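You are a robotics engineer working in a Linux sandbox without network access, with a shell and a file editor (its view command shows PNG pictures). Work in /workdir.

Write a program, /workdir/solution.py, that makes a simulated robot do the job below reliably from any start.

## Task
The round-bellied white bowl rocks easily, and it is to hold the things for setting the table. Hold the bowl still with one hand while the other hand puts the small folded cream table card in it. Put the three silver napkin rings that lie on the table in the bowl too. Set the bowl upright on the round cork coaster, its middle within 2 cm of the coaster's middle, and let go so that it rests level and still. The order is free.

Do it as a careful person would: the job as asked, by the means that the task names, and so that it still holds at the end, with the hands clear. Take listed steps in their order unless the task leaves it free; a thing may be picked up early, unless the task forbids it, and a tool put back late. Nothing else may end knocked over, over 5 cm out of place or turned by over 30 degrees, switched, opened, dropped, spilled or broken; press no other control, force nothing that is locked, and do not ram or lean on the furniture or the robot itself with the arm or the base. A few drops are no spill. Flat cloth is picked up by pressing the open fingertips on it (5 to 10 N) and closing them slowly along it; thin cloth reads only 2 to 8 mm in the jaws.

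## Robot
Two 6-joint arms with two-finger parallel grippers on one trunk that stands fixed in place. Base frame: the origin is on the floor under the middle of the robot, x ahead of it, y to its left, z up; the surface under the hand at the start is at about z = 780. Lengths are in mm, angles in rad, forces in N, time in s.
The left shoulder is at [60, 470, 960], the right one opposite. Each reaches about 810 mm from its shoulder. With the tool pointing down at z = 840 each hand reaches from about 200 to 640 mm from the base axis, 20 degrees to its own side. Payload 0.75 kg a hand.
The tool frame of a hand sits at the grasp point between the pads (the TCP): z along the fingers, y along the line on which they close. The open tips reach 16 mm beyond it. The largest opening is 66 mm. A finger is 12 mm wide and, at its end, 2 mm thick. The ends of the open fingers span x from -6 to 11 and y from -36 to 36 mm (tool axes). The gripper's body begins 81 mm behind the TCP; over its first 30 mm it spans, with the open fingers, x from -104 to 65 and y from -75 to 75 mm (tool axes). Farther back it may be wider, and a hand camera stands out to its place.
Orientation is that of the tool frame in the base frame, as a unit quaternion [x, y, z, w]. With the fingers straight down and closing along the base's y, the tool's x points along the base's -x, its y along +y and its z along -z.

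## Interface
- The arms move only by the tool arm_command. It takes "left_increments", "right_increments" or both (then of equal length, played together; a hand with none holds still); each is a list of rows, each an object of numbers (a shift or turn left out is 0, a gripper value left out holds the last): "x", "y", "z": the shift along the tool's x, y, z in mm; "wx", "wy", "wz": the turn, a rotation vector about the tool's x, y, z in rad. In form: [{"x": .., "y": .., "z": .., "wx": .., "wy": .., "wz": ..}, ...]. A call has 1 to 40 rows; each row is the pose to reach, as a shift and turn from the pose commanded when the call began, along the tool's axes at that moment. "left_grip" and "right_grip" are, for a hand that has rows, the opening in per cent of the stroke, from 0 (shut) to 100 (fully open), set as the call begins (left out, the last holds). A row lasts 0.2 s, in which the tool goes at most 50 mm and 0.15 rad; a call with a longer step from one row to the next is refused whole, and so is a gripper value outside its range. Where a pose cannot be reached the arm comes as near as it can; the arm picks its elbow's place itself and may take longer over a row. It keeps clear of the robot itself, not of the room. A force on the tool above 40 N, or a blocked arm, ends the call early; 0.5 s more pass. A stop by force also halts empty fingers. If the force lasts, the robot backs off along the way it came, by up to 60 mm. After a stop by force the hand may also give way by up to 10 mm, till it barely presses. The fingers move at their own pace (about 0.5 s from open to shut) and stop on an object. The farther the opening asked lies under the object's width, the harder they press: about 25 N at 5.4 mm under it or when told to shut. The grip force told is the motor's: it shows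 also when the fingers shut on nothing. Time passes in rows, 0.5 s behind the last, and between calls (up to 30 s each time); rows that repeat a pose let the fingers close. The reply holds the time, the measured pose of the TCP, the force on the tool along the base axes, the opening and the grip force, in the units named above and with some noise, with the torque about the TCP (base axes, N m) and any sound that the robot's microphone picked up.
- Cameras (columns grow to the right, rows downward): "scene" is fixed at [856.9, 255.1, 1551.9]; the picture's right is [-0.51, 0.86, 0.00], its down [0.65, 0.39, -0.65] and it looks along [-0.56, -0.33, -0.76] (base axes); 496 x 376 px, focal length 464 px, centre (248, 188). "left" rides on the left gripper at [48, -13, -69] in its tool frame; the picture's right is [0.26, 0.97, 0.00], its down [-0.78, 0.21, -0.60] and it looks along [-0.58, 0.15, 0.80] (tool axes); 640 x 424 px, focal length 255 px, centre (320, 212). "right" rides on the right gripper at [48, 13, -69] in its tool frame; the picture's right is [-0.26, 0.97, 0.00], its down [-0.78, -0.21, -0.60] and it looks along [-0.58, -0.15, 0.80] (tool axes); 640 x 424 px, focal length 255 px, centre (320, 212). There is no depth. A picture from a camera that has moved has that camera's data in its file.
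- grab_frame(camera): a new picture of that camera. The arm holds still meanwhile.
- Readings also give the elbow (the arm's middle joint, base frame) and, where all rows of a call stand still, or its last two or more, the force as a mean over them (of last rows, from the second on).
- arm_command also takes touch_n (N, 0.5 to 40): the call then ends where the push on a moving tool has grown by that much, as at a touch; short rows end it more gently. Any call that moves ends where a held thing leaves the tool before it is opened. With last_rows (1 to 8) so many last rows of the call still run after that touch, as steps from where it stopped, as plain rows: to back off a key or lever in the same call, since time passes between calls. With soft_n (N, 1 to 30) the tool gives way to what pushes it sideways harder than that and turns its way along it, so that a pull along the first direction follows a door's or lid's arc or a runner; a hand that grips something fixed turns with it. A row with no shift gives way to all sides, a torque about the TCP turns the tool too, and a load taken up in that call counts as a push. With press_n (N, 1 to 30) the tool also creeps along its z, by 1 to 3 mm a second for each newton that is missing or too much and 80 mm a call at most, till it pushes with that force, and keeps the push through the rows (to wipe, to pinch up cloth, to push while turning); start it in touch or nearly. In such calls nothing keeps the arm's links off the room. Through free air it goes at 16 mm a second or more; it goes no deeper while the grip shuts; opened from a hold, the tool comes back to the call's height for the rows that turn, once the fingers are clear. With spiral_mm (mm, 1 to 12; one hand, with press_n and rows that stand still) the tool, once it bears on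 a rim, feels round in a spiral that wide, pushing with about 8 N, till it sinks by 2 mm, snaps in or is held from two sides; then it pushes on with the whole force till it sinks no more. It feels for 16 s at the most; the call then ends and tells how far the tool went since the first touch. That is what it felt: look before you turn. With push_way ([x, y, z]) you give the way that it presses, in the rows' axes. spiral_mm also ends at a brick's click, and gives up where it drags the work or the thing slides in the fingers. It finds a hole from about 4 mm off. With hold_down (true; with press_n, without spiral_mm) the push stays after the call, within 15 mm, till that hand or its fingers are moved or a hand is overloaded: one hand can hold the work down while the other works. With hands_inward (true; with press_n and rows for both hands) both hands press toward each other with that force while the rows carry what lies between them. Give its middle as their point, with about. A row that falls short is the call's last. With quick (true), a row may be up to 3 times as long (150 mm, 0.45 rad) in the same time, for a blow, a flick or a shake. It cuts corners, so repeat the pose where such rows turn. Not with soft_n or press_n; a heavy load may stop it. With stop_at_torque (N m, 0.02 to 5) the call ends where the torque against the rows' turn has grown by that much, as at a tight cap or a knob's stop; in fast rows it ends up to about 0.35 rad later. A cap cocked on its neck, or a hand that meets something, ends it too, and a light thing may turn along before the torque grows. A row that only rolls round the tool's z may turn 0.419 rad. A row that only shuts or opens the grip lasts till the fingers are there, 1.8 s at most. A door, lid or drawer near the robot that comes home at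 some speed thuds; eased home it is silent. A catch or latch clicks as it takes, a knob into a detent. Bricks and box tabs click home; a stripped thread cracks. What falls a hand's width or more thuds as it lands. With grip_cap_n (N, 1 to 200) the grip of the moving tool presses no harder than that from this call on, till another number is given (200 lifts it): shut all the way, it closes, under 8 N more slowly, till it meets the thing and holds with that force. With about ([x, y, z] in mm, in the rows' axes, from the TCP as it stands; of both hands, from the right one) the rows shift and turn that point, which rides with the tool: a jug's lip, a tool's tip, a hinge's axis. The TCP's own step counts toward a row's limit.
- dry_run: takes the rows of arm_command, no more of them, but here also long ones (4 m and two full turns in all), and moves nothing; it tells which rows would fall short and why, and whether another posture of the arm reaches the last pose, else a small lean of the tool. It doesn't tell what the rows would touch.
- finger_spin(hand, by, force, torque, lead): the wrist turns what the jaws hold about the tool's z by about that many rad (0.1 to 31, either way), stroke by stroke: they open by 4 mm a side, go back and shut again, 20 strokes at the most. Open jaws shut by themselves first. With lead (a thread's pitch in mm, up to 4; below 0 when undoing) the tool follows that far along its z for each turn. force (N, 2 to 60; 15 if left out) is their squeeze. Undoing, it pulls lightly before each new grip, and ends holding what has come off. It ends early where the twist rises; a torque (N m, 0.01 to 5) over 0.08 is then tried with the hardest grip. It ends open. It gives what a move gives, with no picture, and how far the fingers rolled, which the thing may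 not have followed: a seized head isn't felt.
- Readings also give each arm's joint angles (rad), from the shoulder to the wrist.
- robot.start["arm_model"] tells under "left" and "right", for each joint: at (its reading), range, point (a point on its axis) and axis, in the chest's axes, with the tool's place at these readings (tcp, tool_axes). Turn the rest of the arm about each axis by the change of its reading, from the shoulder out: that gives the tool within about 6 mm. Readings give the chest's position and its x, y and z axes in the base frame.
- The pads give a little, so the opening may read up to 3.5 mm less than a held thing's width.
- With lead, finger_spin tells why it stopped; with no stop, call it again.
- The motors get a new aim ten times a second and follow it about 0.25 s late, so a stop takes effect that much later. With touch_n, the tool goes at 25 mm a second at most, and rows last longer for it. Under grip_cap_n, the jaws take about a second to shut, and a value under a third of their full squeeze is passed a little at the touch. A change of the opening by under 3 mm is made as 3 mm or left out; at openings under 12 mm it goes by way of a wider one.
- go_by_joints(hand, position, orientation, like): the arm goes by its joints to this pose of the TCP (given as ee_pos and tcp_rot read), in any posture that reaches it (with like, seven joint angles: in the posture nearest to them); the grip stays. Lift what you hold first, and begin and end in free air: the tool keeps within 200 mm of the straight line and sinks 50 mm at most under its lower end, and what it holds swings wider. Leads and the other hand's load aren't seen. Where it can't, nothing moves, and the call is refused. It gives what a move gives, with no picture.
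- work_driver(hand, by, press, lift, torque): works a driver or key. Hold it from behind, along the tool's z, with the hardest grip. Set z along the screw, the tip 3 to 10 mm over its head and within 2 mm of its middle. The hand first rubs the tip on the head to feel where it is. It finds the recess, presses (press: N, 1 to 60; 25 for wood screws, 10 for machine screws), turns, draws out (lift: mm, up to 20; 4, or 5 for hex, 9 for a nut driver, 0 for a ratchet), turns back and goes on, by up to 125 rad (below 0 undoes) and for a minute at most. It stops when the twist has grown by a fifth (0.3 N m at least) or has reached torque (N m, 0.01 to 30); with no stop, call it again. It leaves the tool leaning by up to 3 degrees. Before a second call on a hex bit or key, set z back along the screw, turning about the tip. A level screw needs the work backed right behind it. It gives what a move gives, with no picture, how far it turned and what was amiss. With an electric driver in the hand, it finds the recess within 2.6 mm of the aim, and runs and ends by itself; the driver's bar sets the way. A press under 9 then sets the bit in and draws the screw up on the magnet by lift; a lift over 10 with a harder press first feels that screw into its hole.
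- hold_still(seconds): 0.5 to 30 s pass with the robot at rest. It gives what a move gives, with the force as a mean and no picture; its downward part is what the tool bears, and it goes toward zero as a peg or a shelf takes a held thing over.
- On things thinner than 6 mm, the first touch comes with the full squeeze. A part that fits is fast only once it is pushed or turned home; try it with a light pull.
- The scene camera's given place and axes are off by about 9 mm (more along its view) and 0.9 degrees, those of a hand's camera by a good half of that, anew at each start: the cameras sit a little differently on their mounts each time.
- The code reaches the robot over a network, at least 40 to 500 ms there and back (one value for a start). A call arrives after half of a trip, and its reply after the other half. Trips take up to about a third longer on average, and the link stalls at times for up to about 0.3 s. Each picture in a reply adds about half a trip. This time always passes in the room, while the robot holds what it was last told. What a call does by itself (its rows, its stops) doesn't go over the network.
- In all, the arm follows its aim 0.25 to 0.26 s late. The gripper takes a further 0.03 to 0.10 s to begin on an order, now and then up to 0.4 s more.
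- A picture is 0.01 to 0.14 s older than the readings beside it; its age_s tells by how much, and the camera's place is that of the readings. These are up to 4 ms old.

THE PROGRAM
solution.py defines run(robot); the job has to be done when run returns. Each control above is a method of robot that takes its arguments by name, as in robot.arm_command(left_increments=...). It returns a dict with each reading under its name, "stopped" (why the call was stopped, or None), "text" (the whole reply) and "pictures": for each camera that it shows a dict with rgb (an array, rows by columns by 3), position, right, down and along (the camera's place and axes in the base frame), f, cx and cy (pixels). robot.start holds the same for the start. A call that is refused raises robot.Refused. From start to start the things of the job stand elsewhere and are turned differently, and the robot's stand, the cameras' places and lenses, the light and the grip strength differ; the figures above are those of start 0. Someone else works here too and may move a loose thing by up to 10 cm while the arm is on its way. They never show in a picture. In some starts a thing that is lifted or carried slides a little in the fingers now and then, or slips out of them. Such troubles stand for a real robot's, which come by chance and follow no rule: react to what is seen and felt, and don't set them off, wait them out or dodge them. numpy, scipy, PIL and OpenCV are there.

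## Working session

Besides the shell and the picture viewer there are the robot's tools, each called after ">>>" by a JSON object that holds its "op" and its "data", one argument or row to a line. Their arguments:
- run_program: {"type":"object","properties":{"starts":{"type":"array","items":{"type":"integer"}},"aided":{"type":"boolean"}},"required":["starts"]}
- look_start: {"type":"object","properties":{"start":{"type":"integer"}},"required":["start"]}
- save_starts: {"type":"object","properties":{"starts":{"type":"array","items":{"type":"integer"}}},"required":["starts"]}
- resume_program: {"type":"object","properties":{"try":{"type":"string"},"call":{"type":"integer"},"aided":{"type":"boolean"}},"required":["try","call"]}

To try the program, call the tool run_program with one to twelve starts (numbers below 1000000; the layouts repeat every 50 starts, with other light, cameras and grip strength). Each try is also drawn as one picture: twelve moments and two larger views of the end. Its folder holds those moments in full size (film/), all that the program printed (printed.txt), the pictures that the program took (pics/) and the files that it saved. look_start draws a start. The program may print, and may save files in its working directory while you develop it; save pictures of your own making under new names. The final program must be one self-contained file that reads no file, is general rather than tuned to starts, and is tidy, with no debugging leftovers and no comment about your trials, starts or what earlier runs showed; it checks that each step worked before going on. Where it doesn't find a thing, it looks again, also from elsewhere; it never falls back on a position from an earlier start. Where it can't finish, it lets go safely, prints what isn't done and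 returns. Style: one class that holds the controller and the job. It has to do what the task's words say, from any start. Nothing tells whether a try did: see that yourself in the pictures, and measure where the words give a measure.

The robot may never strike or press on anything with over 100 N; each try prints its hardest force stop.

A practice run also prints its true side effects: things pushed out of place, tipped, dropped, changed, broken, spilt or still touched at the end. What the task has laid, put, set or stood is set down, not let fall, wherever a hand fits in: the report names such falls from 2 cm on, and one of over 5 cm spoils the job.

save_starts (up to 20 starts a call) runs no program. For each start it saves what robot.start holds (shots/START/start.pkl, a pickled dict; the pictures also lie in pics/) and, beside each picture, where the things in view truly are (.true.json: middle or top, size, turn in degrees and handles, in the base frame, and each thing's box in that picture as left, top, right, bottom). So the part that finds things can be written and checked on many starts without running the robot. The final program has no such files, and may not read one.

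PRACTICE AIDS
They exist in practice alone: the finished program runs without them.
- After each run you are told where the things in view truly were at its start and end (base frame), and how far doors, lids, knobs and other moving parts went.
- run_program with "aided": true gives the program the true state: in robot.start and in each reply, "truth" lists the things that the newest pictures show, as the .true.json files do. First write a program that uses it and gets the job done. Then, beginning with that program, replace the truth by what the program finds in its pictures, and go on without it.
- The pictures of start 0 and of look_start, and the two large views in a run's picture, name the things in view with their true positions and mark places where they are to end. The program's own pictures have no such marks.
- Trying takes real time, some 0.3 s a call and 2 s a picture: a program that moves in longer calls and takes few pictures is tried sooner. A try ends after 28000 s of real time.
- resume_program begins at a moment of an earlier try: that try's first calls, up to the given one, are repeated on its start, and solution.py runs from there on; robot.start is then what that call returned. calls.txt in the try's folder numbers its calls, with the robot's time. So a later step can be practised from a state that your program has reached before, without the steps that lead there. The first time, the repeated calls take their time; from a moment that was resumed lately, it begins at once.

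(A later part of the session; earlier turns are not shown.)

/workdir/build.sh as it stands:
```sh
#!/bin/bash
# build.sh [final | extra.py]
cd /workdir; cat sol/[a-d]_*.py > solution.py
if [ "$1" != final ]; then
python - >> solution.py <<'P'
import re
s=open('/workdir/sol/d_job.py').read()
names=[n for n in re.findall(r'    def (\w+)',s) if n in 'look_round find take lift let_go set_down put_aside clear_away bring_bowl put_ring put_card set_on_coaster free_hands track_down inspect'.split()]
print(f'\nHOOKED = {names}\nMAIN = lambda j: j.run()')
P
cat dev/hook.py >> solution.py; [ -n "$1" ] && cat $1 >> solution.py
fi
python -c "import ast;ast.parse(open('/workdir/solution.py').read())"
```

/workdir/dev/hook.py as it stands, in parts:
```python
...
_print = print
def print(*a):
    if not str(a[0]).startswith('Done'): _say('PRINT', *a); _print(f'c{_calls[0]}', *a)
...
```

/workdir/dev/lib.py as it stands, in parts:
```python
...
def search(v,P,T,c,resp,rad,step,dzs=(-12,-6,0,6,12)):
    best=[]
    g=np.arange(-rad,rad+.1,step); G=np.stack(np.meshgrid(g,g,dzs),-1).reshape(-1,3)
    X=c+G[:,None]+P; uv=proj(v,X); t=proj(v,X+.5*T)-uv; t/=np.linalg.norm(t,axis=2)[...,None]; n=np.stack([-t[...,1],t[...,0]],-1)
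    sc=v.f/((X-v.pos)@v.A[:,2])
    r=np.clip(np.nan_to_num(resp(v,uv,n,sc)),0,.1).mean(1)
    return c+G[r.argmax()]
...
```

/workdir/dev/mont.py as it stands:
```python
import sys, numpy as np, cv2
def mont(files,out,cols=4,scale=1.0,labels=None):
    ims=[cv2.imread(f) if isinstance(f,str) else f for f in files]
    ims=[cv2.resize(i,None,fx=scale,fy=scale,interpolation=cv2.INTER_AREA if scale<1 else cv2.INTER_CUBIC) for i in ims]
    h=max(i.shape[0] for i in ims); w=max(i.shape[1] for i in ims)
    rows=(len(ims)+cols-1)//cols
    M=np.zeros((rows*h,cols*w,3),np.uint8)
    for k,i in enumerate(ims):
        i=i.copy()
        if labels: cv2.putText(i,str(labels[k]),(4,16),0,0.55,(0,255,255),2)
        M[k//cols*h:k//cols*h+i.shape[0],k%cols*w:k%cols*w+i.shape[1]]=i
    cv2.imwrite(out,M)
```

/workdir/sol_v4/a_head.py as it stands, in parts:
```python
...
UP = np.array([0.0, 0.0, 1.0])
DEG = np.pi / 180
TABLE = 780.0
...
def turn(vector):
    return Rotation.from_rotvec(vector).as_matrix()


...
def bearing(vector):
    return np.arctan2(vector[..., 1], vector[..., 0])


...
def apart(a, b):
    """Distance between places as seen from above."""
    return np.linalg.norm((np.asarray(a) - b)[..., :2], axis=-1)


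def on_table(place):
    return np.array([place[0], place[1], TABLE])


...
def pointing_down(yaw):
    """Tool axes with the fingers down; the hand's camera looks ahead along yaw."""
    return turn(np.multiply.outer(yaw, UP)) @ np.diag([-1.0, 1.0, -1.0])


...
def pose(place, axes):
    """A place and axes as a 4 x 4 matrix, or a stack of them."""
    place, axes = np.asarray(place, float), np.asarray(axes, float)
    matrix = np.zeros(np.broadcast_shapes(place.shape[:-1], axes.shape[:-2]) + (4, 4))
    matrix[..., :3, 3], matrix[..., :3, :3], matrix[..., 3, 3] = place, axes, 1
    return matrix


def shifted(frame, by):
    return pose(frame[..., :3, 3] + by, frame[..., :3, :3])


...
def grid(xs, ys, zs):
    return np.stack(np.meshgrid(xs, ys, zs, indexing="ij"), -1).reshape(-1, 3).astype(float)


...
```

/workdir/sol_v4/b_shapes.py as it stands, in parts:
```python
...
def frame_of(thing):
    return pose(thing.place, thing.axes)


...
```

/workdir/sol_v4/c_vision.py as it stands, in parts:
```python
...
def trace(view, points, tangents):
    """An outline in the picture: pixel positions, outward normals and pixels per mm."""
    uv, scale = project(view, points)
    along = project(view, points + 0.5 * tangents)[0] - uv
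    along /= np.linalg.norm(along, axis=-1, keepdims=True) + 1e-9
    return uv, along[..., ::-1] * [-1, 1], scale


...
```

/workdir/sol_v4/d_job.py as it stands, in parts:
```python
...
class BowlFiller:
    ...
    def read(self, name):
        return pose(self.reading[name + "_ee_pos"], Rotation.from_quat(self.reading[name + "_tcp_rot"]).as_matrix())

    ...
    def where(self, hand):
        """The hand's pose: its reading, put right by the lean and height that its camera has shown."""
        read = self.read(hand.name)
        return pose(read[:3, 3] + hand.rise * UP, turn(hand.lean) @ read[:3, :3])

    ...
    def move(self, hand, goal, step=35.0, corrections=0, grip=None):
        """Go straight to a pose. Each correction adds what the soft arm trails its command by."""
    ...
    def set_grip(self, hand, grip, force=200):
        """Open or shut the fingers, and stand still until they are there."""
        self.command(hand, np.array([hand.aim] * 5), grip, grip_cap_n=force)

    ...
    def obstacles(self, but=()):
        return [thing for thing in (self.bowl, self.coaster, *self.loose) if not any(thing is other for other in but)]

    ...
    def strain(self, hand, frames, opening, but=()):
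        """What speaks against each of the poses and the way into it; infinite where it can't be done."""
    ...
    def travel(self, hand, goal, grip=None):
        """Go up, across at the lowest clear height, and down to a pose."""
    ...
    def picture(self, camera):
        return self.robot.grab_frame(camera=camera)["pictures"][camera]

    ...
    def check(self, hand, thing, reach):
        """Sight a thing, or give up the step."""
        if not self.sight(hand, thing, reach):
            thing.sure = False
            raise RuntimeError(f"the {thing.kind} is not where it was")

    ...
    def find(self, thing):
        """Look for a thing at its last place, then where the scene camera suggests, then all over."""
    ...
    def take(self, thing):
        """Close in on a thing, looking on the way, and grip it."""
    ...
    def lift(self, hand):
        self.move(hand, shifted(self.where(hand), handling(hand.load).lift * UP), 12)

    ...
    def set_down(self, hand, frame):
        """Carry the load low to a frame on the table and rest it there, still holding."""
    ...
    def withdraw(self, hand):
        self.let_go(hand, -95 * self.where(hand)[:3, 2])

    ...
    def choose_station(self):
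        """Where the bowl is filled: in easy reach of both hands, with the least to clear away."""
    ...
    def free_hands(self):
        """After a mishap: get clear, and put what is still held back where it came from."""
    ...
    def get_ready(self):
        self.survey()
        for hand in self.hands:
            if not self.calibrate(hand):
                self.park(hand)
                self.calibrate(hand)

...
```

>>> {"op": "run_program", "data": {
  "starts": [100,101,102,103,105,106,107,108,109,110,111,112]
}}

```text
start 100: the program ran to its end; ended at 242 s after 159 calls; force stops 0; side effects: none; picture: runs/037_start100/film.png
truly, at the start (base frame, mm): cereal bowl middle [498.0, -91.0, 814.0], turned 91.0 degrees; table card middle [304.0, 31.0, 808.0], turned 145.0 degrees; bowl top [498.0, -91.0, 788.0], turned 91.0 degrees; napkin ring middle [541.0, 108.0, 794.0], turned -109.0 degrees; napkin ring middle [277.0, 144.0, 794.0], turned 110.0 degrees; napkin ring middle [441.0, 264.0, 794.0], turned -17.0 degrees; coaster top [451.0, -318.0, 786.0], turned -117.0 degrees; coaster middle [451.0, -318.0, 783.0], turned -117.0 degrees; tall coverless book middle [743.0, -128.0, 864.0], turned 0.0 degrees; glue-stained coverless book middle [741.0, -160.0, 860.0], turned 0.0 degrees; short pale coverless book middle [743.0, -99.0, 854.0], turned 0.0 degrees; short tan coverless book middle [742.0, -66.0, 853.0], turned 0.0 degrees; thin coverless book middle [743.0, -189.0, 865.0], turned 0.0 degrees
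truly, at the end (base frame, mm): cereal bowl middle [454.0, -314.0, 820.0], turned 112.0 degrees; table card middle [442.0, -318.0, 845.0], turned 113.0 degrees; bowl top [454.0, -314.0, 794.0], turned 112.0 degrees; napkin ring middle [459.0, -289.0, 821.0], turned 160.0 degrees; napkin ring middle [486.0, -326.0, 826.0], turned -144.0 degrees; napkin ring middle [443.0, -316.0, 808.0], turned 32.0 degrees; coaster top [451.0, -318.0, 786.0], turned -117.0 degrees; coaster middle [451.0, -318.0, 783.0], turned -117.0 degrees; medium white pumpkin middle [645.0, 365.0, 833.0], turned -172.0 degrees; shed antler middle [591.0, 662.0, 861.0], turned 84.0 degrees
Mishap: the ring slipped out of the left hand.
Done: the filled bowl stands on the coaster.

start 101: the program ran to its end; ended at 239 s after 146 calls; force stops 0; side effects: none; picture: runs/037_start101/film.png
truly, at the start (base frame, mm): cereal bowl middle [518.0, -103.0, 814.0], turned -125.0 degrees; table card middle [351.0, 98.0, 808.0], turned -166.0 degrees; bowl top [518.0, -103.0, 788.0], turned -125.0 degrees; napkin ring middle [451.0, 77.0, 794.0], turned 135.0 degrees; napkin ring middle [455.0, 279.0, 794.0], turned -114.0 degrees; napkin ring middle [459.0, 208.0, 794.0], turned -85.0 degrees; coaster top [530.0, -354.0, 786.0], turned 175.0 degrees; coaster middle [530.0, -354.0, 783.0], turned 175.0 degrees
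truly, at the end (base frame, mm): cereal bowl middle [532.0, -358.0, 820.0], turned -151.0 degrees; table card middle [521.0, -351.0, 846.0], turned -124.0 degrees; bowl top [532.0, -358.0, 794.0], turned -151.0 degrees; napkin ring middle [568.0, -353.0, 832.0], turned 130.0 degrees; napkin ring middle [531.0, -392.0, 826.0], turned -168.0 degrees; napkin ring middle [526.0, -347.0, 808.0], turned -49.0 degrees; coaster top [530.0, -354.0, 786.0], turned 175.0 degrees; coaster middle [530.0, -354.0, 783.0], turned 175.0 degrees; medium white pumpkin middle [695.0, 415.0, 833.0], turned -172.0 degrees
truly, parts that move: lighter gas slider slides from 0 (shut) to 12 (open) mm: 0 at the start, 0 to 0 on the way, 0 at the end; lighter trigger slides from 0 (shut) to 9 (open) mm: -0 at the start, -0 to -0 on the way, -0 at the end
Done: the filled bowl stands on the coaster.

start 102: the program ran to its end; ended at 227 s after 155 calls; force stops 0; side effects: none; picture: runs/037_start102/film.png
truly, at the start (base frame, mm): cereal bowl middle [427.0, -31.0, 814.0], turned -30.0 degrees; table card middle [281.0, 140.0, 808.0], turned 15.0 degrees; bowl top [427.0, -31.0, 788.0], turned -30.0 degrees; napkin ring middle [413.0, 209.0, 794.0], turned -51.0 degrees; napkin ring middle [305.0, 357.0, 794.0], turned 121.0 degrees; napkin ring middle [520.0, 177.0, 794.0], turned 33.0 degrees; coaster top [512.0, -292.0, 786.0], turned 55.0 degrees; coaster middle [512.0, -292.0, 783.0], turned 55.0 degrees; thin coverless book middle [743.0, -89.0, 865.0], turned 0.0 degrees; glue-stained coverless book middle [741.0, -60.0, 860.0], turned 0.0 degrees; tall coverless book middle [743.0, -28.0, 864.0], turned 0.0 degrees; short pale coverless book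 middle [743.0, 1.0, 854.0], turned 0.0 degrees
truly, at the end (base frame, mm): cereal bowl middle [511.0, -294.0, 820.0], turned -93.0 degrees; table card middle [500.0, -289.0, 845.0], turned 67.0 degrees; bowl top [511.0, -294.0, 794.0], turned -93.0 degrees; napkin ring middle [520.0, -328.0, 826.0], turned -105.0 degrees; napkin ring middle [504.0, -285.0, 808.0], turned 124.0 degrees; napkin ring middle [536.0, -283.0, 822.0], turned -95.0 degrees; coaster top [513.0, -291.0, 786.0], turned 55.0 degrees; coaster middle [513.0, -291.0, 783.0], turned 55.0 degrees; medium white pumpkin middle [645.0, 465.0, 833.0], turned -172.0 degrees; green candle lighter middle [675.0, -627.0, 790.0], turned 0.0 degrees
truly, parts that move: lighter trigger slides from 0 (shut) to 9 (open) mm: -0 at the start, -0 to -0 on the way, -0 at the end
Mishap: the coaster is not where it was.
Done: the filled bowl stands on the coaster.

start 103: the program ran to its end; ended at 212 s after 144 calls; force stops 0; side effects: none; picture: runs/037_start103/film.png
truly, at the start (base frame, mm): cereal bowl middle [486.0, -186.0, 814.0], turned -152.0 degrees; table card middle [459.0, 96.0, 808.0], turned -175.0 degrees; bowl top [486.0, -186.0, 788.0], turned -152.0 degrees; napkin ring middle [468.0, -9.0, 794.0], turned -174.0 degrees; napkin ring middle [414.0, 189.0, 794.0], turned -52.0 degrees; napkin ring middle [556.0, 191.0, 794.0], turned -167.0 degrees; coaster top [481.0, -371.0, 786.0], turned 84.0 degrees; coaster middle [481.0, -371.0, 783.0], turned 84.0 degrees; thin coverless book middle [743.0, -189.0, 865.0], turned 0.0 degrees; glue-stained coverless book middle [741.0, -160.0, 860.0], turned 0.0 degrees; tall coverless book middle [743.0,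 -128.0, 864.0], turned 0.0 degrees; medium white pumpkin middle [645.0, 365.0, 833.0], turned -172.0 degrees
truly, at the end (base frame, mm): cereal bowl middle [483.0, -371.0, 820.0], turned -162.0 degrees; table card middle [470.0, -370.0, 846.0], turned 89.0 degrees; bowl top [483.0, -371.0, 794.0], turned -162.0 degrees; napkin ring middle [471.0, -367.0, 808.0], turned 151.0 degrees; napkin ring middle [506.0, -398.0, 826.0], turned -59.0 degrees; napkin ring middle [499.0, -348.0, 821.0], turned 101.0 degrees; coaster top [481.0, -370.0, 786.0], turned 84.0 degrees; coaster middle [481.0, -370.0, 783.0], turned 84.0 degrees; medium white pumpkin middle [645.0, 365.0, 833.0], turned -172.0 degrees; shed antler middle [591.0, 662.0, 861.0], turned 84.0 degrees
Done: the filled bowl stands on the coaster.

start 105: the program ran to its end; ended at 330 s after 197 calls; force stops 0; side effects: none; picture: runs/037_start105/film.png
truly, at the start (base frame, mm): cereal bowl middle [398.0, -122.0, 814.0], turned 60.0 degrees; table card middle [412.0, 41.0, 808.0], turned -14.0 degrees; bowl top [398.0, -122.0, 788.0], turned 60.0 degrees; napkin ring middle [574.0, -20.0, 794.0], turned 152.0 degrees; napkin ring middle [314.0, 179.0, 794.0], turned -140.0 degrees; napkin ring middle [555.0, 272.0, 794.0], turned 162.0 degrees; coaster top [410.0, -423.0, 786.0], turned 91.0 degrees; coaster middle [410.0, -423.0, 783.0], turned 91.0 degrees; brown carved bookend middle [796.0, -273.0, 878.0], turned 0.0 degrees; thin coverless book middle [793.0, -139.0, 865.0], turned 0.0 degrees; glue-stained coverless book middle [791.0, -110.0, 860.0], turned 0.0 degrees
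truly, at the end (base frame, mm): cereal bowl middle [410.0, -424.0, 820.0], turned 22.0 degrees; table card middle [397.0, -422.0, 845.0], turned -93.0 degrees; bowl top [410.0, -424.0, 794.0], turned 22.0 degrees; napkin ring middle [433.0, -449.0, 826.0], turned -116.0 degrees; napkin ring middle [399.0, -419.0, 808.0], turned -71.0 degrees; napkin ring middle [426.0, -402.0, 821.0], turned -19.0 degrees; coaster top [410.0, -422.0, 786.0], turned 90.0 degrees; coaster middle [410.0, -422.0, 783.0], turned 90.0 degrees
Mishap: the bowl slid in the right hand.
Mishap: the ring is not where it was.
Mishap: the card slipped out of the left hand.
Done: the filled bowl stands on the coaster.

start 106: the program ran to its end; ended at 271 s after 181 calls; force stops 0; side effects: none; picture: runs/037_start106/film.png
truly, at the start (base frame, mm): cereal bowl middle [347.0, -179.0, 814.0], turned 60.0 degrees; table card middle [398.0, 19.0, 808.0], turned -178.0 degrees; bowl top [347.0, -179.0, 788.0], turned 60.0 degrees; napkin ring middle [523.0, -107.0, 794.0], turned -57.0 degrees; napkin ring middle [332.0, 155.0, 794.0], turned 97.0 degrees; napkin ring middle [406.0, 209.0, 794.0], turned 99.0 degrees; coaster top [295.0, -368.0, 786.0], turned -62.0 degrees; coaster middle [295.0, -368.0, 783.0], turned -62.0 degrees; dark carved bookend middle [739.0, 74.0, 878.0], turned -180.0 degrees; short tan coverless book middle [742.0, -66.0, 853.0], turned 0.0 degrees
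truly, at the end (base frame, mm): cereal bowl middle [294.0, -366.0, 820.0], turned 22.0 degrees; table card middle [280.0, -368.0, 846.0], turned 97.0 degrees; bowl top [294.0, -366.0, 794.0], turned 22.0 degrees; napkin ring middle [319.0, -339.0, 830.0], turned 22.0 degrees; napkin ring middle [282.0, -363.0, 808.0], turned 143.0 degrees; napkin ring middle [315.0, -394.0, 827.0], turned 84.0 degrees; coaster middle [295.0, -368.0, 783.0], turned -62.0 degrees
Mishap: the card slipped out of the left hand.
Mishap: the bowl is not where it was.
Mishap: the ring slipped out of the right hand.
Done: the filled bowl stands on the coaster.

start 107: the program ran to its end; ended at 284 s after 173 calls; force stops 0; side effects: tent card was dropped, not set down; table card was let fall 6 cm into its place; picture: runs/037_start107/film.png
truly, at the start (base frame, mm): cereal bowl middle [453.0, -124.0, 814.0], turned 13.0 degrees; table card middle [288.0, 31.0, 808.0], turned -172.0 degrees; bowl top [453.0, -124.0, 788.0], turned 13.0 degrees; napkin ring middle [583.0, 8.0, 794.0], turned -84.0 degrees; napkin ring middle [289.0, 127.0, 794.0], turned -97.0 degrees; napkin ring middle [403.0, 233.0, 794.0], turned -138.0 degrees; coaster top [456.0, -326.0, 786.0], turned -64.0 degrees; coaster middle [456.0, -326.0, 783.0], turned -64.0 degrees; dark carved bookend middle [739.0, 74.0, 878.0], turned -180.0 degrees
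truly, at the end (base frame, mm): cereal bowl middle [456.0, -327.0, 820.0], turned 2.0 degrees; table card middle [419.0, -354.0, 854.0], turned -16.0 degrees; bowl top [456.0, -327.0, 794.0], turned 2.0 degrees; napkin ring middle [467.0, -292.0, 829.0], turned -166.0 degrees; napkin ring middle [445.0, -331.0, 808.0], turned -53.0 degrees; napkin ring middle [488.0, -340.0, 827.0], turned -120.0 degrees; coaster top [456.0, -326.0, 786.0], turned -64.0 degrees; coaster middle [456.0, -326.0, 783.0], turned -64.0 degrees; medium white pumpkin middle [645.0, 365.0, 833.0], turned -172.0 degrees
Mishap: the card slipped out of the left hand.
Mishap: the ring slipped out of the left hand.
Mishap: the card slipped out of the left hand.
Done: the filled bowl stands on the coaster.

start 108: the program ran to its end; ended at 274 s after 161 calls; force stops 0; side effects: none; picture: runs/037_start108/film.png
truly, at the start (base frame, mm): cereal bowl middle [468.0, -156.0, 814.0], turned 1.0 degrees; table card middle [394.0, 46.0, 808.0], turned -13.0 degrees; bowl top [468.0, -156.0, 788.0], turned 1.0 degrees; napkin ring middle [505.0, -24.0, 794.0], turned -78.0 degrees; napkin ring middle [366.0, 216.0, 794.0], turned -55.0 degrees; napkin ring middle [604.0, 131.0, 794.0], turned 147.0 degrees; coaster top [373.0, -335.0, 786.0], turned 55.0 degrees; coaster middle [373.0, -335.0, 783.0], turned 55.0 degrees
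truly, at the end (base frame, mm): cereal bowl middle [373.0, -335.0, 820.0], turned -5.0 degrees; table card middle [361.0, -340.0, 846.0], turned -67.0 degrees; napkin ring middle [361.0, -336.0, 808.0], turned -101.0 degrees; napkin ring middle [404.0, -350.0, 826.0], turned -42.0 degrees; napkin ring middle [388.0, -302.0, 830.0], turned 46.0 degrees; coaster top [373.0, -334.0, 786.0], turned 55.0 degrees; coaster middle [373.0, -334.0, 783.0], turned 55.0 degrees; shed antler middle [641.0, 662.0, 861.0], turned 84.0 degrees; medium white pumpkin middle [695.0, 365.0, 833.0], turned -172.0 degrees
Done: the filled bowl stands on the coaster.

start 109: the program ran to its end; ended at 337 s after 174 calls; force stops 0; side effects: none; picture: runs/037_start109/film.png
truly, at the start (base frame, mm): cereal bowl middle [433.0, -160.0, 814.0], turned -68.0 degrees; table card middle [300.0, 4.0, 808.0], turned 31.0 degrees; bowl top [433.0, -160.0, 788.0], turned -68.0 degrees; napkin ring middle [518.0, 33.0, 794.0], turned 50.0 degrees; napkin ring middle [264.0, 97.0, 794.0], turned -12.0 degrees; napkin ring middle [353.0, 227.0, 794.0], turned 175.0 degrees; coaster top [361.0, -495.0, 786.0], turned 75.0 degrees; dark carved bookend middle [739.0, 74.0, 878.0], turned -180.0 degrees; short tan coverless book middle [742.0, -66.0, 853.0], turned 0.0 degrees; coaster middle [361.0, -495.0, 783.0], turned 75.0 degrees
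truly, at the end (base frame, mm): cereal bowl middle [363.0, -498.0, 820.0], turned -105.0 degrees; table card middle [349.0, -499.0, 846.0], turned 92.0 degrees; bowl top [363.0, -498.0, 794.0], turned -105.0 degrees; napkin ring middle [389.0, -475.0, 829.0], turned -47.0 degrees; napkin ring middle [385.0, -525.0, 827.0], turned 109.0 degrees; napkin ring middle [350.0, -496.0, 809.0], turned -144.0 degrees; coaster middle [361.0, -495.0, 783.0], turned 75.0 degrees
truly, parts that move: lighter gas slider slides from 0 (shut) to 12 (open) mm: 0 at the start, 0 to 0 on the way, 0 at the end
Mishap: the card slipped out of the left hand.
Done: the filled bowl stands on the coaster.

start 110: the program ran to its end; ended at 262 s after 158 calls; force stops 0; side effects: none; picture: runs/037_start110/film.png
truly, at the start (base frame, mm): cereal bowl middle [505.0, -23.0, 814.0], turned -96.0 degrees; table card middle [451.0, 169.0, 808.0], turned 27.0 degrees; bowl top [505.0, -23.0, 788.0], turned -96.0 degrees; napkin ring middle [571.0, 121.0, 794.0], turned -130.0 degrees; napkin ring middle [275.0, 352.0, 794.0], turned -42.0 degrees; napkin ring middle [280.0, 219.0, 794.0], turned 89.0 degrees; coaster top [502.0, -321.0, 786.0], turned 83.0 degrees; medium white pumpkin middle [645.0, 465.0, 833.0], turned -172.0 degrees; dark carved bookend middle [739.0, 174.0, 878.0], turned -180.0 degrees
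truly, at the end (base frame, mm): cereal bowl middle [506.0, -319.0, 820.0], turned -53.0 degrees; table card middle [493.0, -318.0, 845.0], turned -93.0 degrees; bowl top [506.0, -319.0, 794.0], turned -53.0 degrees; napkin ring middle [494.0, -319.0, 808.0], turned -45.0 degrees; napkin ring middle [531.0, -293.0, 827.0], turned -42.0 degrees; napkin ring middle [532.0, -343.0, 826.0], turned 99.0 degrees; coaster top [502.0, -321.0, 786.0], turned 83.0 degrees; coaster middle [502.0, -321.0, 783.0], turned 83.0 degrees; medium white pumpkin middle [645.0, 465.0, 833.0], turned -172.0 degrees; lighter gas slider middle [589.0, -621.0, 802.0], slid to 0.0 (shut 0.0, open 12.0); green candle lighter middle [675.0, -627.0, 790.0], turned 0.0 degrees
truly, parts that move: lighter gas slider slides from 0 (shut) to 12 (open) mm: 0 at the start, 0 to 0 on the way, 0 at the end; lighter trigger slides from 0 (shut) to 9 (open) mm: -0 at the start, -0 to -0 on the way, -0 at the end
Mishap: the bowl is not where it was.
Done: the filled bowl stands on the coaster.

start 111: the program ran to its end; ended at 304 s after 179 calls; force stops 0; side effects: none; picture: runs/037_start111/film.png
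truly, at the start (base frame, mm): cereal bowl middle [412.0, -107.0, 814.0], turned -13.0 degrees; table card middle [300.0, 64.0, 808.0], turned -144.0 degrees; bowl top [412.0, -107.0, 788.0], turned -13.0 degrees; napkin ring middle [563.0, 4.0, 794.0], turned -35.0 degrees; napkin ring middle [291.0, 236.0, 794.0], turned 160.0 degrees; napkin ring middle [458.0, 212.0, 794.0], turned 45.0 degrees; coaster top [503.0, -388.0, 786.0], turned -97.0 degrees
truly, at the end (base frame, mm): cereal bowl middle [502.0, -389.0, 820.0], turned -44.0 degrees; table card middle [490.0, -388.0, 845.0], turned -98.0 degrees; bowl top [502.0, -389.0, 794.0], turned -44.0 degrees; napkin ring middle [531.0, -368.0, 829.0], turned -54.0 degrees; napkin ring middle [523.0, -417.0, 826.0], turned 154.0 degrees; napkin ring middle [491.0, -385.0, 808.0], turned 63.0 degrees; coaster top [503.0, -388.0, 786.0], turned -97.0 degrees; coaster middle [503.0, -388.0, 783.0], turned -97.0 degrees
truly, parts that move: lighter gas slider slides from 0 (shut) to 12 (open) mm: 0 at the start, 0 to 0 on the way, 0 at the end; lighter trigger slides from 0 (shut) to 9 (open) mm: -0 at the start, -0 to -0 on the way, -0 at the end
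Mishap: the card slipped out of the left hand.
Mishap: the card is not where it was.
Mishap: the ring slipped out of the left hand.
Mishap: the ring slipped out of the left hand.
Done: the filled bowl stands on the coaster.

start 112: the program ran to its end; ended at 240 s after 148 calls; force stops 0; side effects: none; picture: runs/037_start112/film.png
truly, at the start (base frame, mm): cereal bowl middle [458.0, -205.0, 814.0], turned 89.0 degrees; table card middle [307.0, 48.0, 808.0], turned 8.0 degrees; bowl top [458.0, -205.0, 788.0], turned 89.0 degrees; napkin ring middle [515.0, -63.0, 794.0], turned 158.0 degrees; napkin ring middle [362.0, 212.0, 794.0], turned -178.0 degrees; napkin ring middle [412.0, 134.0, 794.0], turned -98.0 degrees; coaster top [459.0, -363.0, 786.0], turned 95.0 degrees; coaster middle [459.0, -363.0, 783.0], turned 95.0 degrees; dark carved bookend middle [739.0, 74.0, 878.0], turned -180.0 degrees
truly, at the end (base frame, mm): cereal bowl middle [462.0, -360.0, 820.0], turned 67.0 degrees; table card middle [449.0, -363.0, 846.0], turned 106.0 degrees; bowl top [462.0, -360.0, 794.0], turned 67.0 degrees; napkin ring middle [491.0, -380.0, 825.0], turned -124.0 degrees; napkin ring middle [451.0, -357.0, 808.0], turned -124.0 degrees; napkin ring middle [479.0, -333.0, 828.0], turned -86.0 degrees; coaster top [459.0, -362.0, 786.0], turned 95.0 degrees; coaster middle [459.0, -362.0, 783.0], turned 95.0 degrees
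Mishap: the card slipped out of the left hand.
Done: the filled bowl stands on the coaster.
```

```bash
cd /workdir; ls runs/037_start107 runs/037_start107/pics | tr '\n' ' ' | sed 's/[0-9]*_[a-z]*.json//g' | cut -c1-900; echo; sed -n '128,160p' runs/037_start107/calls.txt | cut -c1-200; cat dev/slips.py
```

```text
runs/037_start107: calls.txt film film.png pics printed.txt solution.py  runs/037_start107/pics:  000_left.png  000_right.png  000_scene.png  001_left.png  002_right.png  006_right.png  008_right.png  012_left.png  014_left.png  018_left.png  020_left.png  031_left.png  035_left.png  037_left.png  053_right.png  055_right.png  072_left.png  075_left.png  084_left.png  088_left.png  090_left.png  099_left.png  101_left.png  107_left.png  111_left.png  113_left.png  121_left.png  123_left.png  128_left.png  131_left.png  134_left.png  142_left.png  144_left.png  150_left.png  154_right.png  156_right.png  162_left.png  164_left.png  171_left.png  180_right.png  183_right.png  186_right.png  188_right.png  194_right.png  196_right.png  205_right.png 

128 209.0 s arm_command
129 209.1 s grab_frame
130 210.9 s arm_command
131 212.7 s arm_command
132 215.1 s arm_command
133 216.1 s arm_command
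134 216.2 s grab_frame
135 218.0 s arm_command
136 218.1 s grab_frame
137 219.8 s arm_command
138 223.6 s arm_command
139 225.2 s arm_command
140 228.7 s arm_command
141 230.7 s arm_command
142 230.8 s grab_frame
143 233.7 s arm_command
144 235.6 s arm_command
145 237.8 s arm_command
146 240.0 s arm_command
147 242.2 s arm_command
148 245.4 s arm_command
149 247.7 s arm_command
150 247.8 s grab_frame
151 249.9 s arm_command
152 250.0 s grab_frame
153 253.1 s arm_command
154 254.3 s arm_command
155 254.4 s grab_frame
156 256.4 s arm_command
157 256.5 s grab_frame
158 258.2 s arm_command
159 260.1 s arm_command
160 261.9 s arm_command
import glob,re,sys,numpy as np,collections
ev=collections.defaultdict(list); ok=collections.defaultdict(list)
for d in sorted(sum((glob.glob('/workdir/runs/'+g) for g in sys.argv[1:]),[])):
    t=open(d+'/trace.txt').read().split('\n'); forced='dropped at' in open(d+'/printed.txt').read(); kind={}; cur=None; pos={}
    slippery=any('slipped' in l or 'slid in' in l for l in t)
    for l in t:
        if not l.strip(): continue
        T=float(l[:6]); w=l[12:].split()
        if w[0]=='take': last=re.match(r'[a-z]+',w[1]).group()
        if w[0]=='take' and last=='bowl': kind['r']='bowl'
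        elif w[0]=='take': kind['l']=kind['r2']=last
        if w[0]=='lift': h=w[1][0]; cur=dict(k=('bowl' if h=='r' and (last!='ring') else last),h=h,t0=T,d=0,t=T)
        if w[0]=='cmd':
            p=np.array([float(x) for x in re.search(r'\[(.*?)\]',l).group(1).split()])
            if cur and w[1]==cur['h']: cur['d0']=cur['d']; cur['d']+=np.linalg.norm(p-pos[w[1]]); cur['t']=T
            pos[w[1]]=p
        if cur and w[0]=='let_go': ok[cur['k']].append((T-cur['t0'],cur['d'],slippery)); cur=None
        if cur and w[0]=='PRINT':
            if ('slipped' in l or 'slid in' in l) and not(forced and cur['k']=='card'): ev[cur['k']].append(f"{cur['t']-cur['t0']:.0f}-{T-cur['t0']:.0f}s/{cur['d0']:.0f}-{cur['d']:.0f}")
            cur=None
for k in ok: a=np.array(ok[k]); print(k,len(a),'in slippery',int(a[:,2].sum()),'mean',a.mean(0)[:2].round(),len(ev[k]),*sorted(ev[k],key=lambda s:float(s.split('-')[0])))
```

View /workdir/runs/037_start107/film.png

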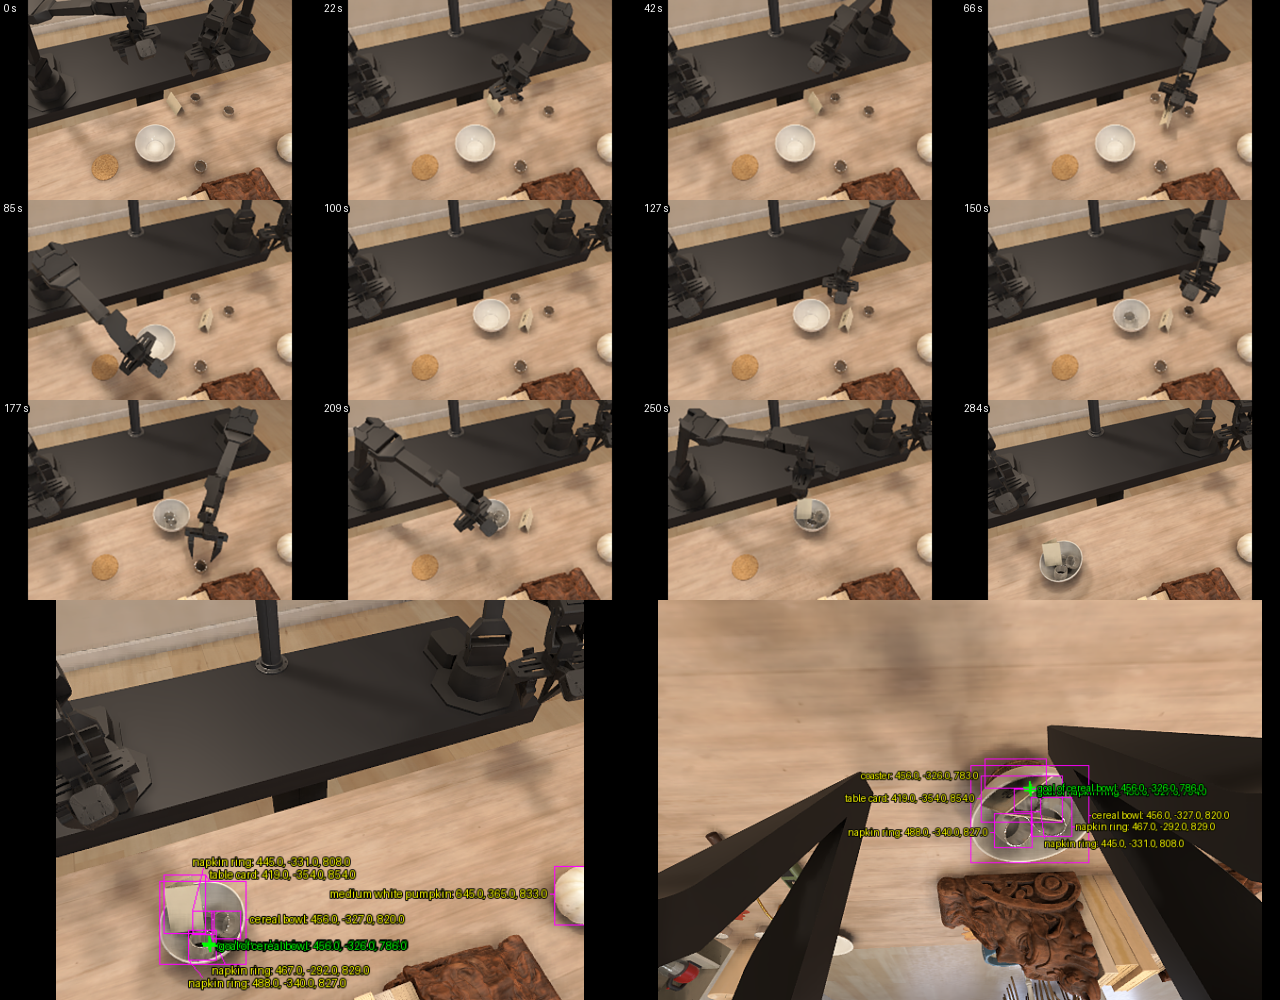

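```bash
cd /workdir && python dev/slips.py '027_*' '028_*' '029_*' '030_*' '035_*' '036_*'; awk '/put_card/{f=1} f' runs/028_start31/trace.txt | sed -n '12,42p' | cut -c1-135; awk '/put_ring/{n++} n==2' runs/028_start31/trace.txt | sed -n '10,28p' | cut -c1-135
```

```text
bowl 65 in slippery 20 mean [ 10. 277.] 11 0-2s/0-30 0-2s/0-26 0-2s/0-23 0-2s/0-25 2-5s/17-269 2-4s/18-193 2-6s/21-313 2-4s/21-165 2-6s/15-283 4-5s/52-90 5-7s/158-170
ring 111 in slippery 37 mean [ 13. 368.] 1 0-2s/0-25
card 54 in slippery 18 mean [ 12. 231.] 10 0-2s/0-27 0-2s/0-28 2-4s/18-76 2-4s/25-86 2-6s/22-91 3-5s/51-106 3-5s/55-126 3-5s/49-71 3-6s/49-108 5-7s/169-186
 170.8 c109       cmd l 15 [271. 210. 935.] o 46.6 F [-8.  8.  0.]
 174.6 c110       cmd l 2 [274. 194. 907.] o 46.6 F [ 2. -1.  8.]
 175.9 c111     seek #36 card 35 q0.83 s1.00 [269. 153. 782.] d [3. 5. 2.] tilt [0. 0.] 0.1s
 175.9 c112       cmd l 5 [273. 185. 861.] o 46.6 F [ 4. -1.  7.]
 178.2 c113     seek #37 card 15 q0.77 s1.00 [270. 154. 778.] d [ 1. -0. -2.] tilt [ 0. -0.] 0.0s
 178.2 c114       cmd l 5 [271. 174. 827.] o 46.6 F [ 4. -1.  7.]
 180.4 c115       cmd l 5 [270. 173. 826.] o 18.6 F [-2.  2.  4.]
 184.5 c115 lift left
 184.5 c116       cmd l 5 [269. 177. 852.] o 20.6 F [ -2.   3. -10.]
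 186.8 c117       cmd l 13 [372. 141. 915.] o 20.4 F [-17.   8.   1.]
 190.2 c118       cmd l 7 [358.  83. 932.] o 20.4 F [-15.  11.   1.]
 192.3 c119     seek #38 bowl 40 q0.78 s0.26 [378. -14. 781.] d [13.  6.  1.] tilt [-1. -1.] 0.1s
 192.3 c120       cmd l 4 [369.  53. 924.] o 20.4 F [-18.  13.  -0.]
 194.5 c121     seek #39 bowl 15 q0.91 s0.33 [380. -16. 781.] d [-2.  1.  1.] tilt [-1.  0.] 0.0s
 194.5 c122       cmd l 4 [362.  30. 910.] o 20.4 F [-16.  16.   1.]
 196.6 c123     seek #40 bowl 15 q0.81 s0.38 [378. -17. 779.] d [-2. -0. -1.] tilt [ 0. -0.] 0.0s
 196.6 c124       cmd l 4 [370.   8. 890.] o 20.4 F [-18.  17.   3.]
 198.6 c125       cmd l 3 [372.   1. 872.] o 20.4 F [-18.  17.   4.]
 200.0 c126   TRUE before card bowl [372. -17. 814.] tilt 0 card[ -2. -17. 851.]t54 ring[ -6. -10. 802.]t0 ring[-19.  19. 815.]t58 ring
 200.0 c126 let_go left
 200.0 c127       cmd l 5 [372.  -0. 872.] o 36.4 F [-18.  16.   3.]
 202.5 c128       cmd l 9 [434.  61. 939.] o 36.4 F [-28.  15.  -1.]
 205.2 c129   TRUE after bowl [372. -17. 814.] tilt 0 card[ -3. -13. 839.]t85 ring[ -6.  -9. 802.]t0 ring[-19.  19. 815.]t58 ring[ 30. 
 205.2 c130       cmd l 5 [434.  61. 939.] o 66.0 F [-20.  11.  -0.]
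 207.7 c131     seek #43 bowl 25 q0.83 s0.94 [379. -19. 781.] d [ 1. -2.  1.] tilt [0. 0.] 0.0s
 207.7 c131      shows_card True
 207.7 c131 set_on_coaster
 207.7 c132       cmd l 13 [ 290.  421. 1007.] o 66.0 F [13. -3.  5.]
 211.5 c132 lift right
 211.5 c133       cmd r 6 [385. -91. 851.] o 9.8 F [ -2.  -1. -14.]
 213.5 c134       cmd r 12 [ 490. -319.  865.] o 3.0 F [ -6.  -1. -13.]
  75.0 c 46 lift left
  75.0 c 47       cmd l 5 [358. 206. 835.] o 44.8 F [ -2.   1. -10.]
  76.8 c 48       cmd l 3 [355. 208. 868.] o 44.8 F [ -3.   3. -10.]
  78.2 c 49       cmd l 11 [353. -19. 926.] o 44.8 F [-15.  24.  -5.]
  81.2 c 50       cmd l 3 [355. -21. 916.] o 44.8 F [ 4. -4.  6.]
  82.6 c 51     seek #15 bowl 35 q1.01 s0.71 [370. -20. 780.] d [10. -0.  0.] tilt [1. 1.] 0.1s
  82.6 c 52       cmd l 5 [357. -20. 878.] o 44.8 F [ 3. -6.  6.]
  84.9 c 53     seek #16 bowl 15 q0.92 s0.60 [368. -18. 780.] d [ 1.  0. -0.] tilt [-0. -0.] 0.0s
  84.9 c 54       cmd l 9 [361. -20. 824.] o 44.8 F [ 4. -6.  9.]
  88.0 c 55   TRUE before ring bowl [372. -19. 814.] tilt 0 ring[ -2. -11. 805.]t9
  88.0 c 55 let_go left
  88.0 c 56       cmd l 5 [361. -19. 823.] o 52.8 F [ 3. -5.  4.]
  90.5 c 57       cmd l 9 [363. -16. 913.] o 52.8 F [ -2.   2. -10.]
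  93.1 c 58   TRUE after bowl [372. -19. 814.] tilt 0 ring[ -6. -11. 802.]t0
  93.1 c 59     seek #19 bowl 25 q0.99 s0.62 [368. -19. 780.] d [-0. -1.  0.] tilt [1. 0.] 0.1s
  93.1 c 59      shows_ring True
```

```bash
cd /workdir && python - <<'P'
import sys,cv2,glob,re; sys.path.insert(0,'dev')
from mont import mont
fs=['runs/037_start107/pics/171_left.png']
for s in (103,108):
    L=sorted(glob.glob(f'runs/037_start{s}/pics/*_left.png')); fs.append(L[-4])
mont([cv2.imread(f) for f in fs],'dev/m.png',3,.65,[f[14:] for f in fs])
# openings while a card is carried
for d in sorted(glob.glob('runs/02[789]_*')+glob.glob('runs/03[056]_*')):
    t=open(d+'/trace.txt').read().split('\n'); cur=None; last=''
    for l in t:
        w=l[12:].split()
        if not w: continue
        if w[0]=='take': last=w[1]
        if w[0]=='cmd' and w[1]=='l':
            o=float(re.search(r' o (\S+)',l).group(1))
            if cur is not None: cur.append(o)
            po=o
        if w[0]=='lift' and last.startswith('card') and w[1]=='left': cur=[po]
        if cur and w[0] in('let_go','PRINT'):
            if w[0]=='PRINT' or max(cur[1:])-min(cur[1:])>1.0: print(d[5:],w[0],cur)
            cur=None
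P
```

```text
027_start29 PRINT [17.4, 17.6, 0.0]
028_start36 PRINT [22.4, 22.0, 22.0, 22.0, 17.1]
028_start36 PRINT [21.7, 11.0]
028_start37 PRINT [17.4, 17.4, 17.4, 0.0]
028_start37 PRINT [18.1, 18.9, 18.9, 0.0]
028_start62 PRINT [19.8, 19.4, 19.4, 0.0]
028_start62 PRINT [23.2, 23.2, 23.2, 0.0]
028_start62 PRINT [20.5, 0.0]
028_start63 PRINT [18.3, 18.9, 0.0]
035_start54 PRINT [20.1, 19.8, 0.0]
```

View /workdir/dev/m.png

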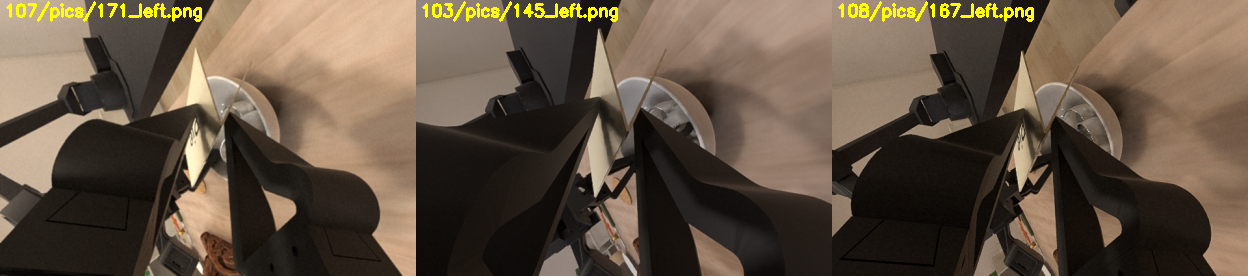

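```bash
cd /workdir
cat dev/x_lie.py; grep -h -A14 'take card' runs/033_start54/trace.txt | tail -32 | cut -c1-120
```

```text
_S=SimpleNamespace(done=False)
def _cardtruth(j):
    t=[t for t in j.robot.grab_frame(camera='scene')['truth'] if t['name']=='table card']
    return f"{np.array(t[0]['centre'])} y{t[0]['yaw']:.0f} t{t[0]['tilt']}" if t else 'unseen'
_pc=BowlFiller.put_card
def _pc2(s):
    if _S.done: return _pc(s)
    rng=np.random.default_rng(int(abs(s.robot.start['left_ee_pos'][2])*10))
    h=s.take(s.card); s.lift(h)
    for _ in range(500):
        F=pose([rng.uniform(330,430),rng.uniform(130,200),855],pointing_down(rng.uniform(-3.1,3.1))@turn([rng.choice([-1,1])*78*DEG,0,0]))
        if s.strain(h,F[None],50)[0]<35 and .5<s.bend(h,F)<1.9: break
    s.travel(h,shifted(F,40*UP)); s.move(h,F); _S.done=True
    h.load=None; s.set_grip(h,80); s.move(h,shifted(F,70*UP)); s.card.place=on_table(F[:3,3]); s.card.sure=False; s.park(h)
    _print('dropped at ->',_cardtruth(s))
BowlFiller.put_card=_pc2
 148.0 c103 take card[326. 149.]
 148.0 c104       cmd l 21 [268. 149. 934.] o 46.5 F [  7. -15.   0.]
 153.5 c105       cmd l 3 [278. 146. 914.] o 46.5 F [-0. -2.  7.]
 154.8 c106     seek #35 card 35 q0.79 s1.00 [322. 149. 773.] d [-4. -0. -7.] tilt [-1.  1.] 0.1s
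 154.8 c107       cmd l 5 [291. 148. 856.] o 46.5 F [-1. -2.  7.]
 156.8 c108     seek #36 card 15 q0.81 s1.00 [322. 149. 779.] d [ 2.  1. -1.] tilt [0. 0.] 0.0s
 156.8 c109       cmd l 5 [303. 147. 824.] o 46.5 F [-0. -2.  7.]
 158.8 c110       cmd l 5 [302. 147. 822.] o 19.5 F [-2.  6.  2.]
 162.6 c110 lift left
 162.6 c111       cmd l 5 [301. 152. 845.] o 19.5 F [ -1.   1. -10.]
 164.2 c112       cmd l 23 [359. 142. 898.] o 19.5 F [-16.   5.   4.]
 169.5 c113       cmd l 3 [359. 142. 861.] o 19.5 F [-13.   5.   8.]
 170.8 c114       cmd l 5 [360. 142. 861.] o 52.4 F [-13.   6.   6.]
 172.7 c115       cmd l 4 [361. 143. 915.] o 52.4 F [ 16.  -8. -10.]
 174.2 c116       cmd l 15 [ 291.  421. 1000.] o 52.4 F [13. -4.  5.]
--
 194.7 c127 take card[334. 140.]
 194.7 c128       cmd l 10 [279. 136. 928.] o 38.1 F [-5. 16. -3.]
 197.3 c129       cmd l 3 [292. 137. 901.] o 38.1 F [ 0. -3.  7.]
 198.6 c130     seek #41 cardL 35 q0.95 s0.93 [331. 145. 773.] d [-4.  6. -7.] tilt [-1. -1.] 0.1s
 198.6 c131       cmd l 5 [305. 150. 848.] o 38.1 F [ 1. -4.  6.]
 200.7 c132     seek #42 cardL 15 q0.85 s0.88 [335. 145. 780.] d [2. 1. 0.] tilt [0. 0.] 0.0s
 200.7 c133       cmd l 5 [321. 159. 816.] o 38.1 F [ 2. -4.  6.]
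 202.6 c134       cmd l 5 [323. 162. 814.] o 7.8 F [ 3. -4.  6.]
 206.3 c134 lift left
 206.3 c135       cmd l 5 [321. 166. 838.] o 0.6 F [  0.   2. -11.]
 208.0 c136       cmd l 10 [358. 144. 900.] o 0.6 F [  6. -15.  -6.]
 210.7 c137       cmd l 7 [340.  85. 927.] o 0.6 F [-4. 16.  1.]
 212.8 c138     seek #43 bowl 40 q0.88 s0.36 [366. -14. 780.] d [3. 3. 0.] tilt [ 1. -0.] 0.1s
 212.8 c139       cmd l 4 [340.  58. 912.] o 0.6 F [-3. 16.  1.]
 214.7 c140     seek #44 bowl 15 q0.82 s0.31 [366. -11. 780.] d [-1.  1.  0.] tilt [-0. -0.] 0.0s
```

```bash
cd /workdir && cat > dev/x_leaf.py <<'P'
def MAIN(s):
    s.get_ready(); out=[]
    for t in s.obstacles():
        if not t.sure: s.find(t)
    s.station=s.choose_station(); c=s.card
    for k in range(9):
        try:
            if not c.sure: s.find(c)
            out.append('L' if c.lying else 'w')
            h=s.take(c); s.lift(h)
            if not c.lying:
                best=None
                for P in grid(range(330,451,20),range(80,301,20),[TABLE]):
                    for sg in(1,-1):
                        yaw=bearing(P-h.shoulder)+sg*.9
                        F=pose(P+72*UP,pointing_down(yaw)@turn([sg*78*DEG,0,0]))
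                        near=min(apart(P,o.place)-(75 if o.kind=='bowl' else 23) for o in s.obstacles([c]))
                        cost=s.strain(h,F[None],50)[0]+max(110-near,0)
                        if best is None or cost<best[0]: best=cost,F
                F=best[1]; s.travel(h,shifted(F,40*UP)); s.move(h,F); h.load=None; s.set_grip(h,80); s.move(h,shifted(F,70*UP)); c.place=on_table(F[:3,3]); c.sure=False
                continue
            W=s.where(h); s.move(h,shifted(W,[0,0,50])); s.move(h,shifted(W,[40,40,60])); s.move(h,shifted(W,[0,60,70]),12); s.move(h,shifted(W,[-20,0,60]),12)
            s.set_down(h,frame_of(c)); s.withdraw(h); s.check(h,c,35); out[-1]+='ok'
        except RuntimeError as e:
            out[-1]+='['+str(e)[4:22]+']'
            try: s.free_hands()
            except RuntimeError: pass
    _print(*out)
P
./build.sh dev/x_leaf.py
```

```text
(no output)
```

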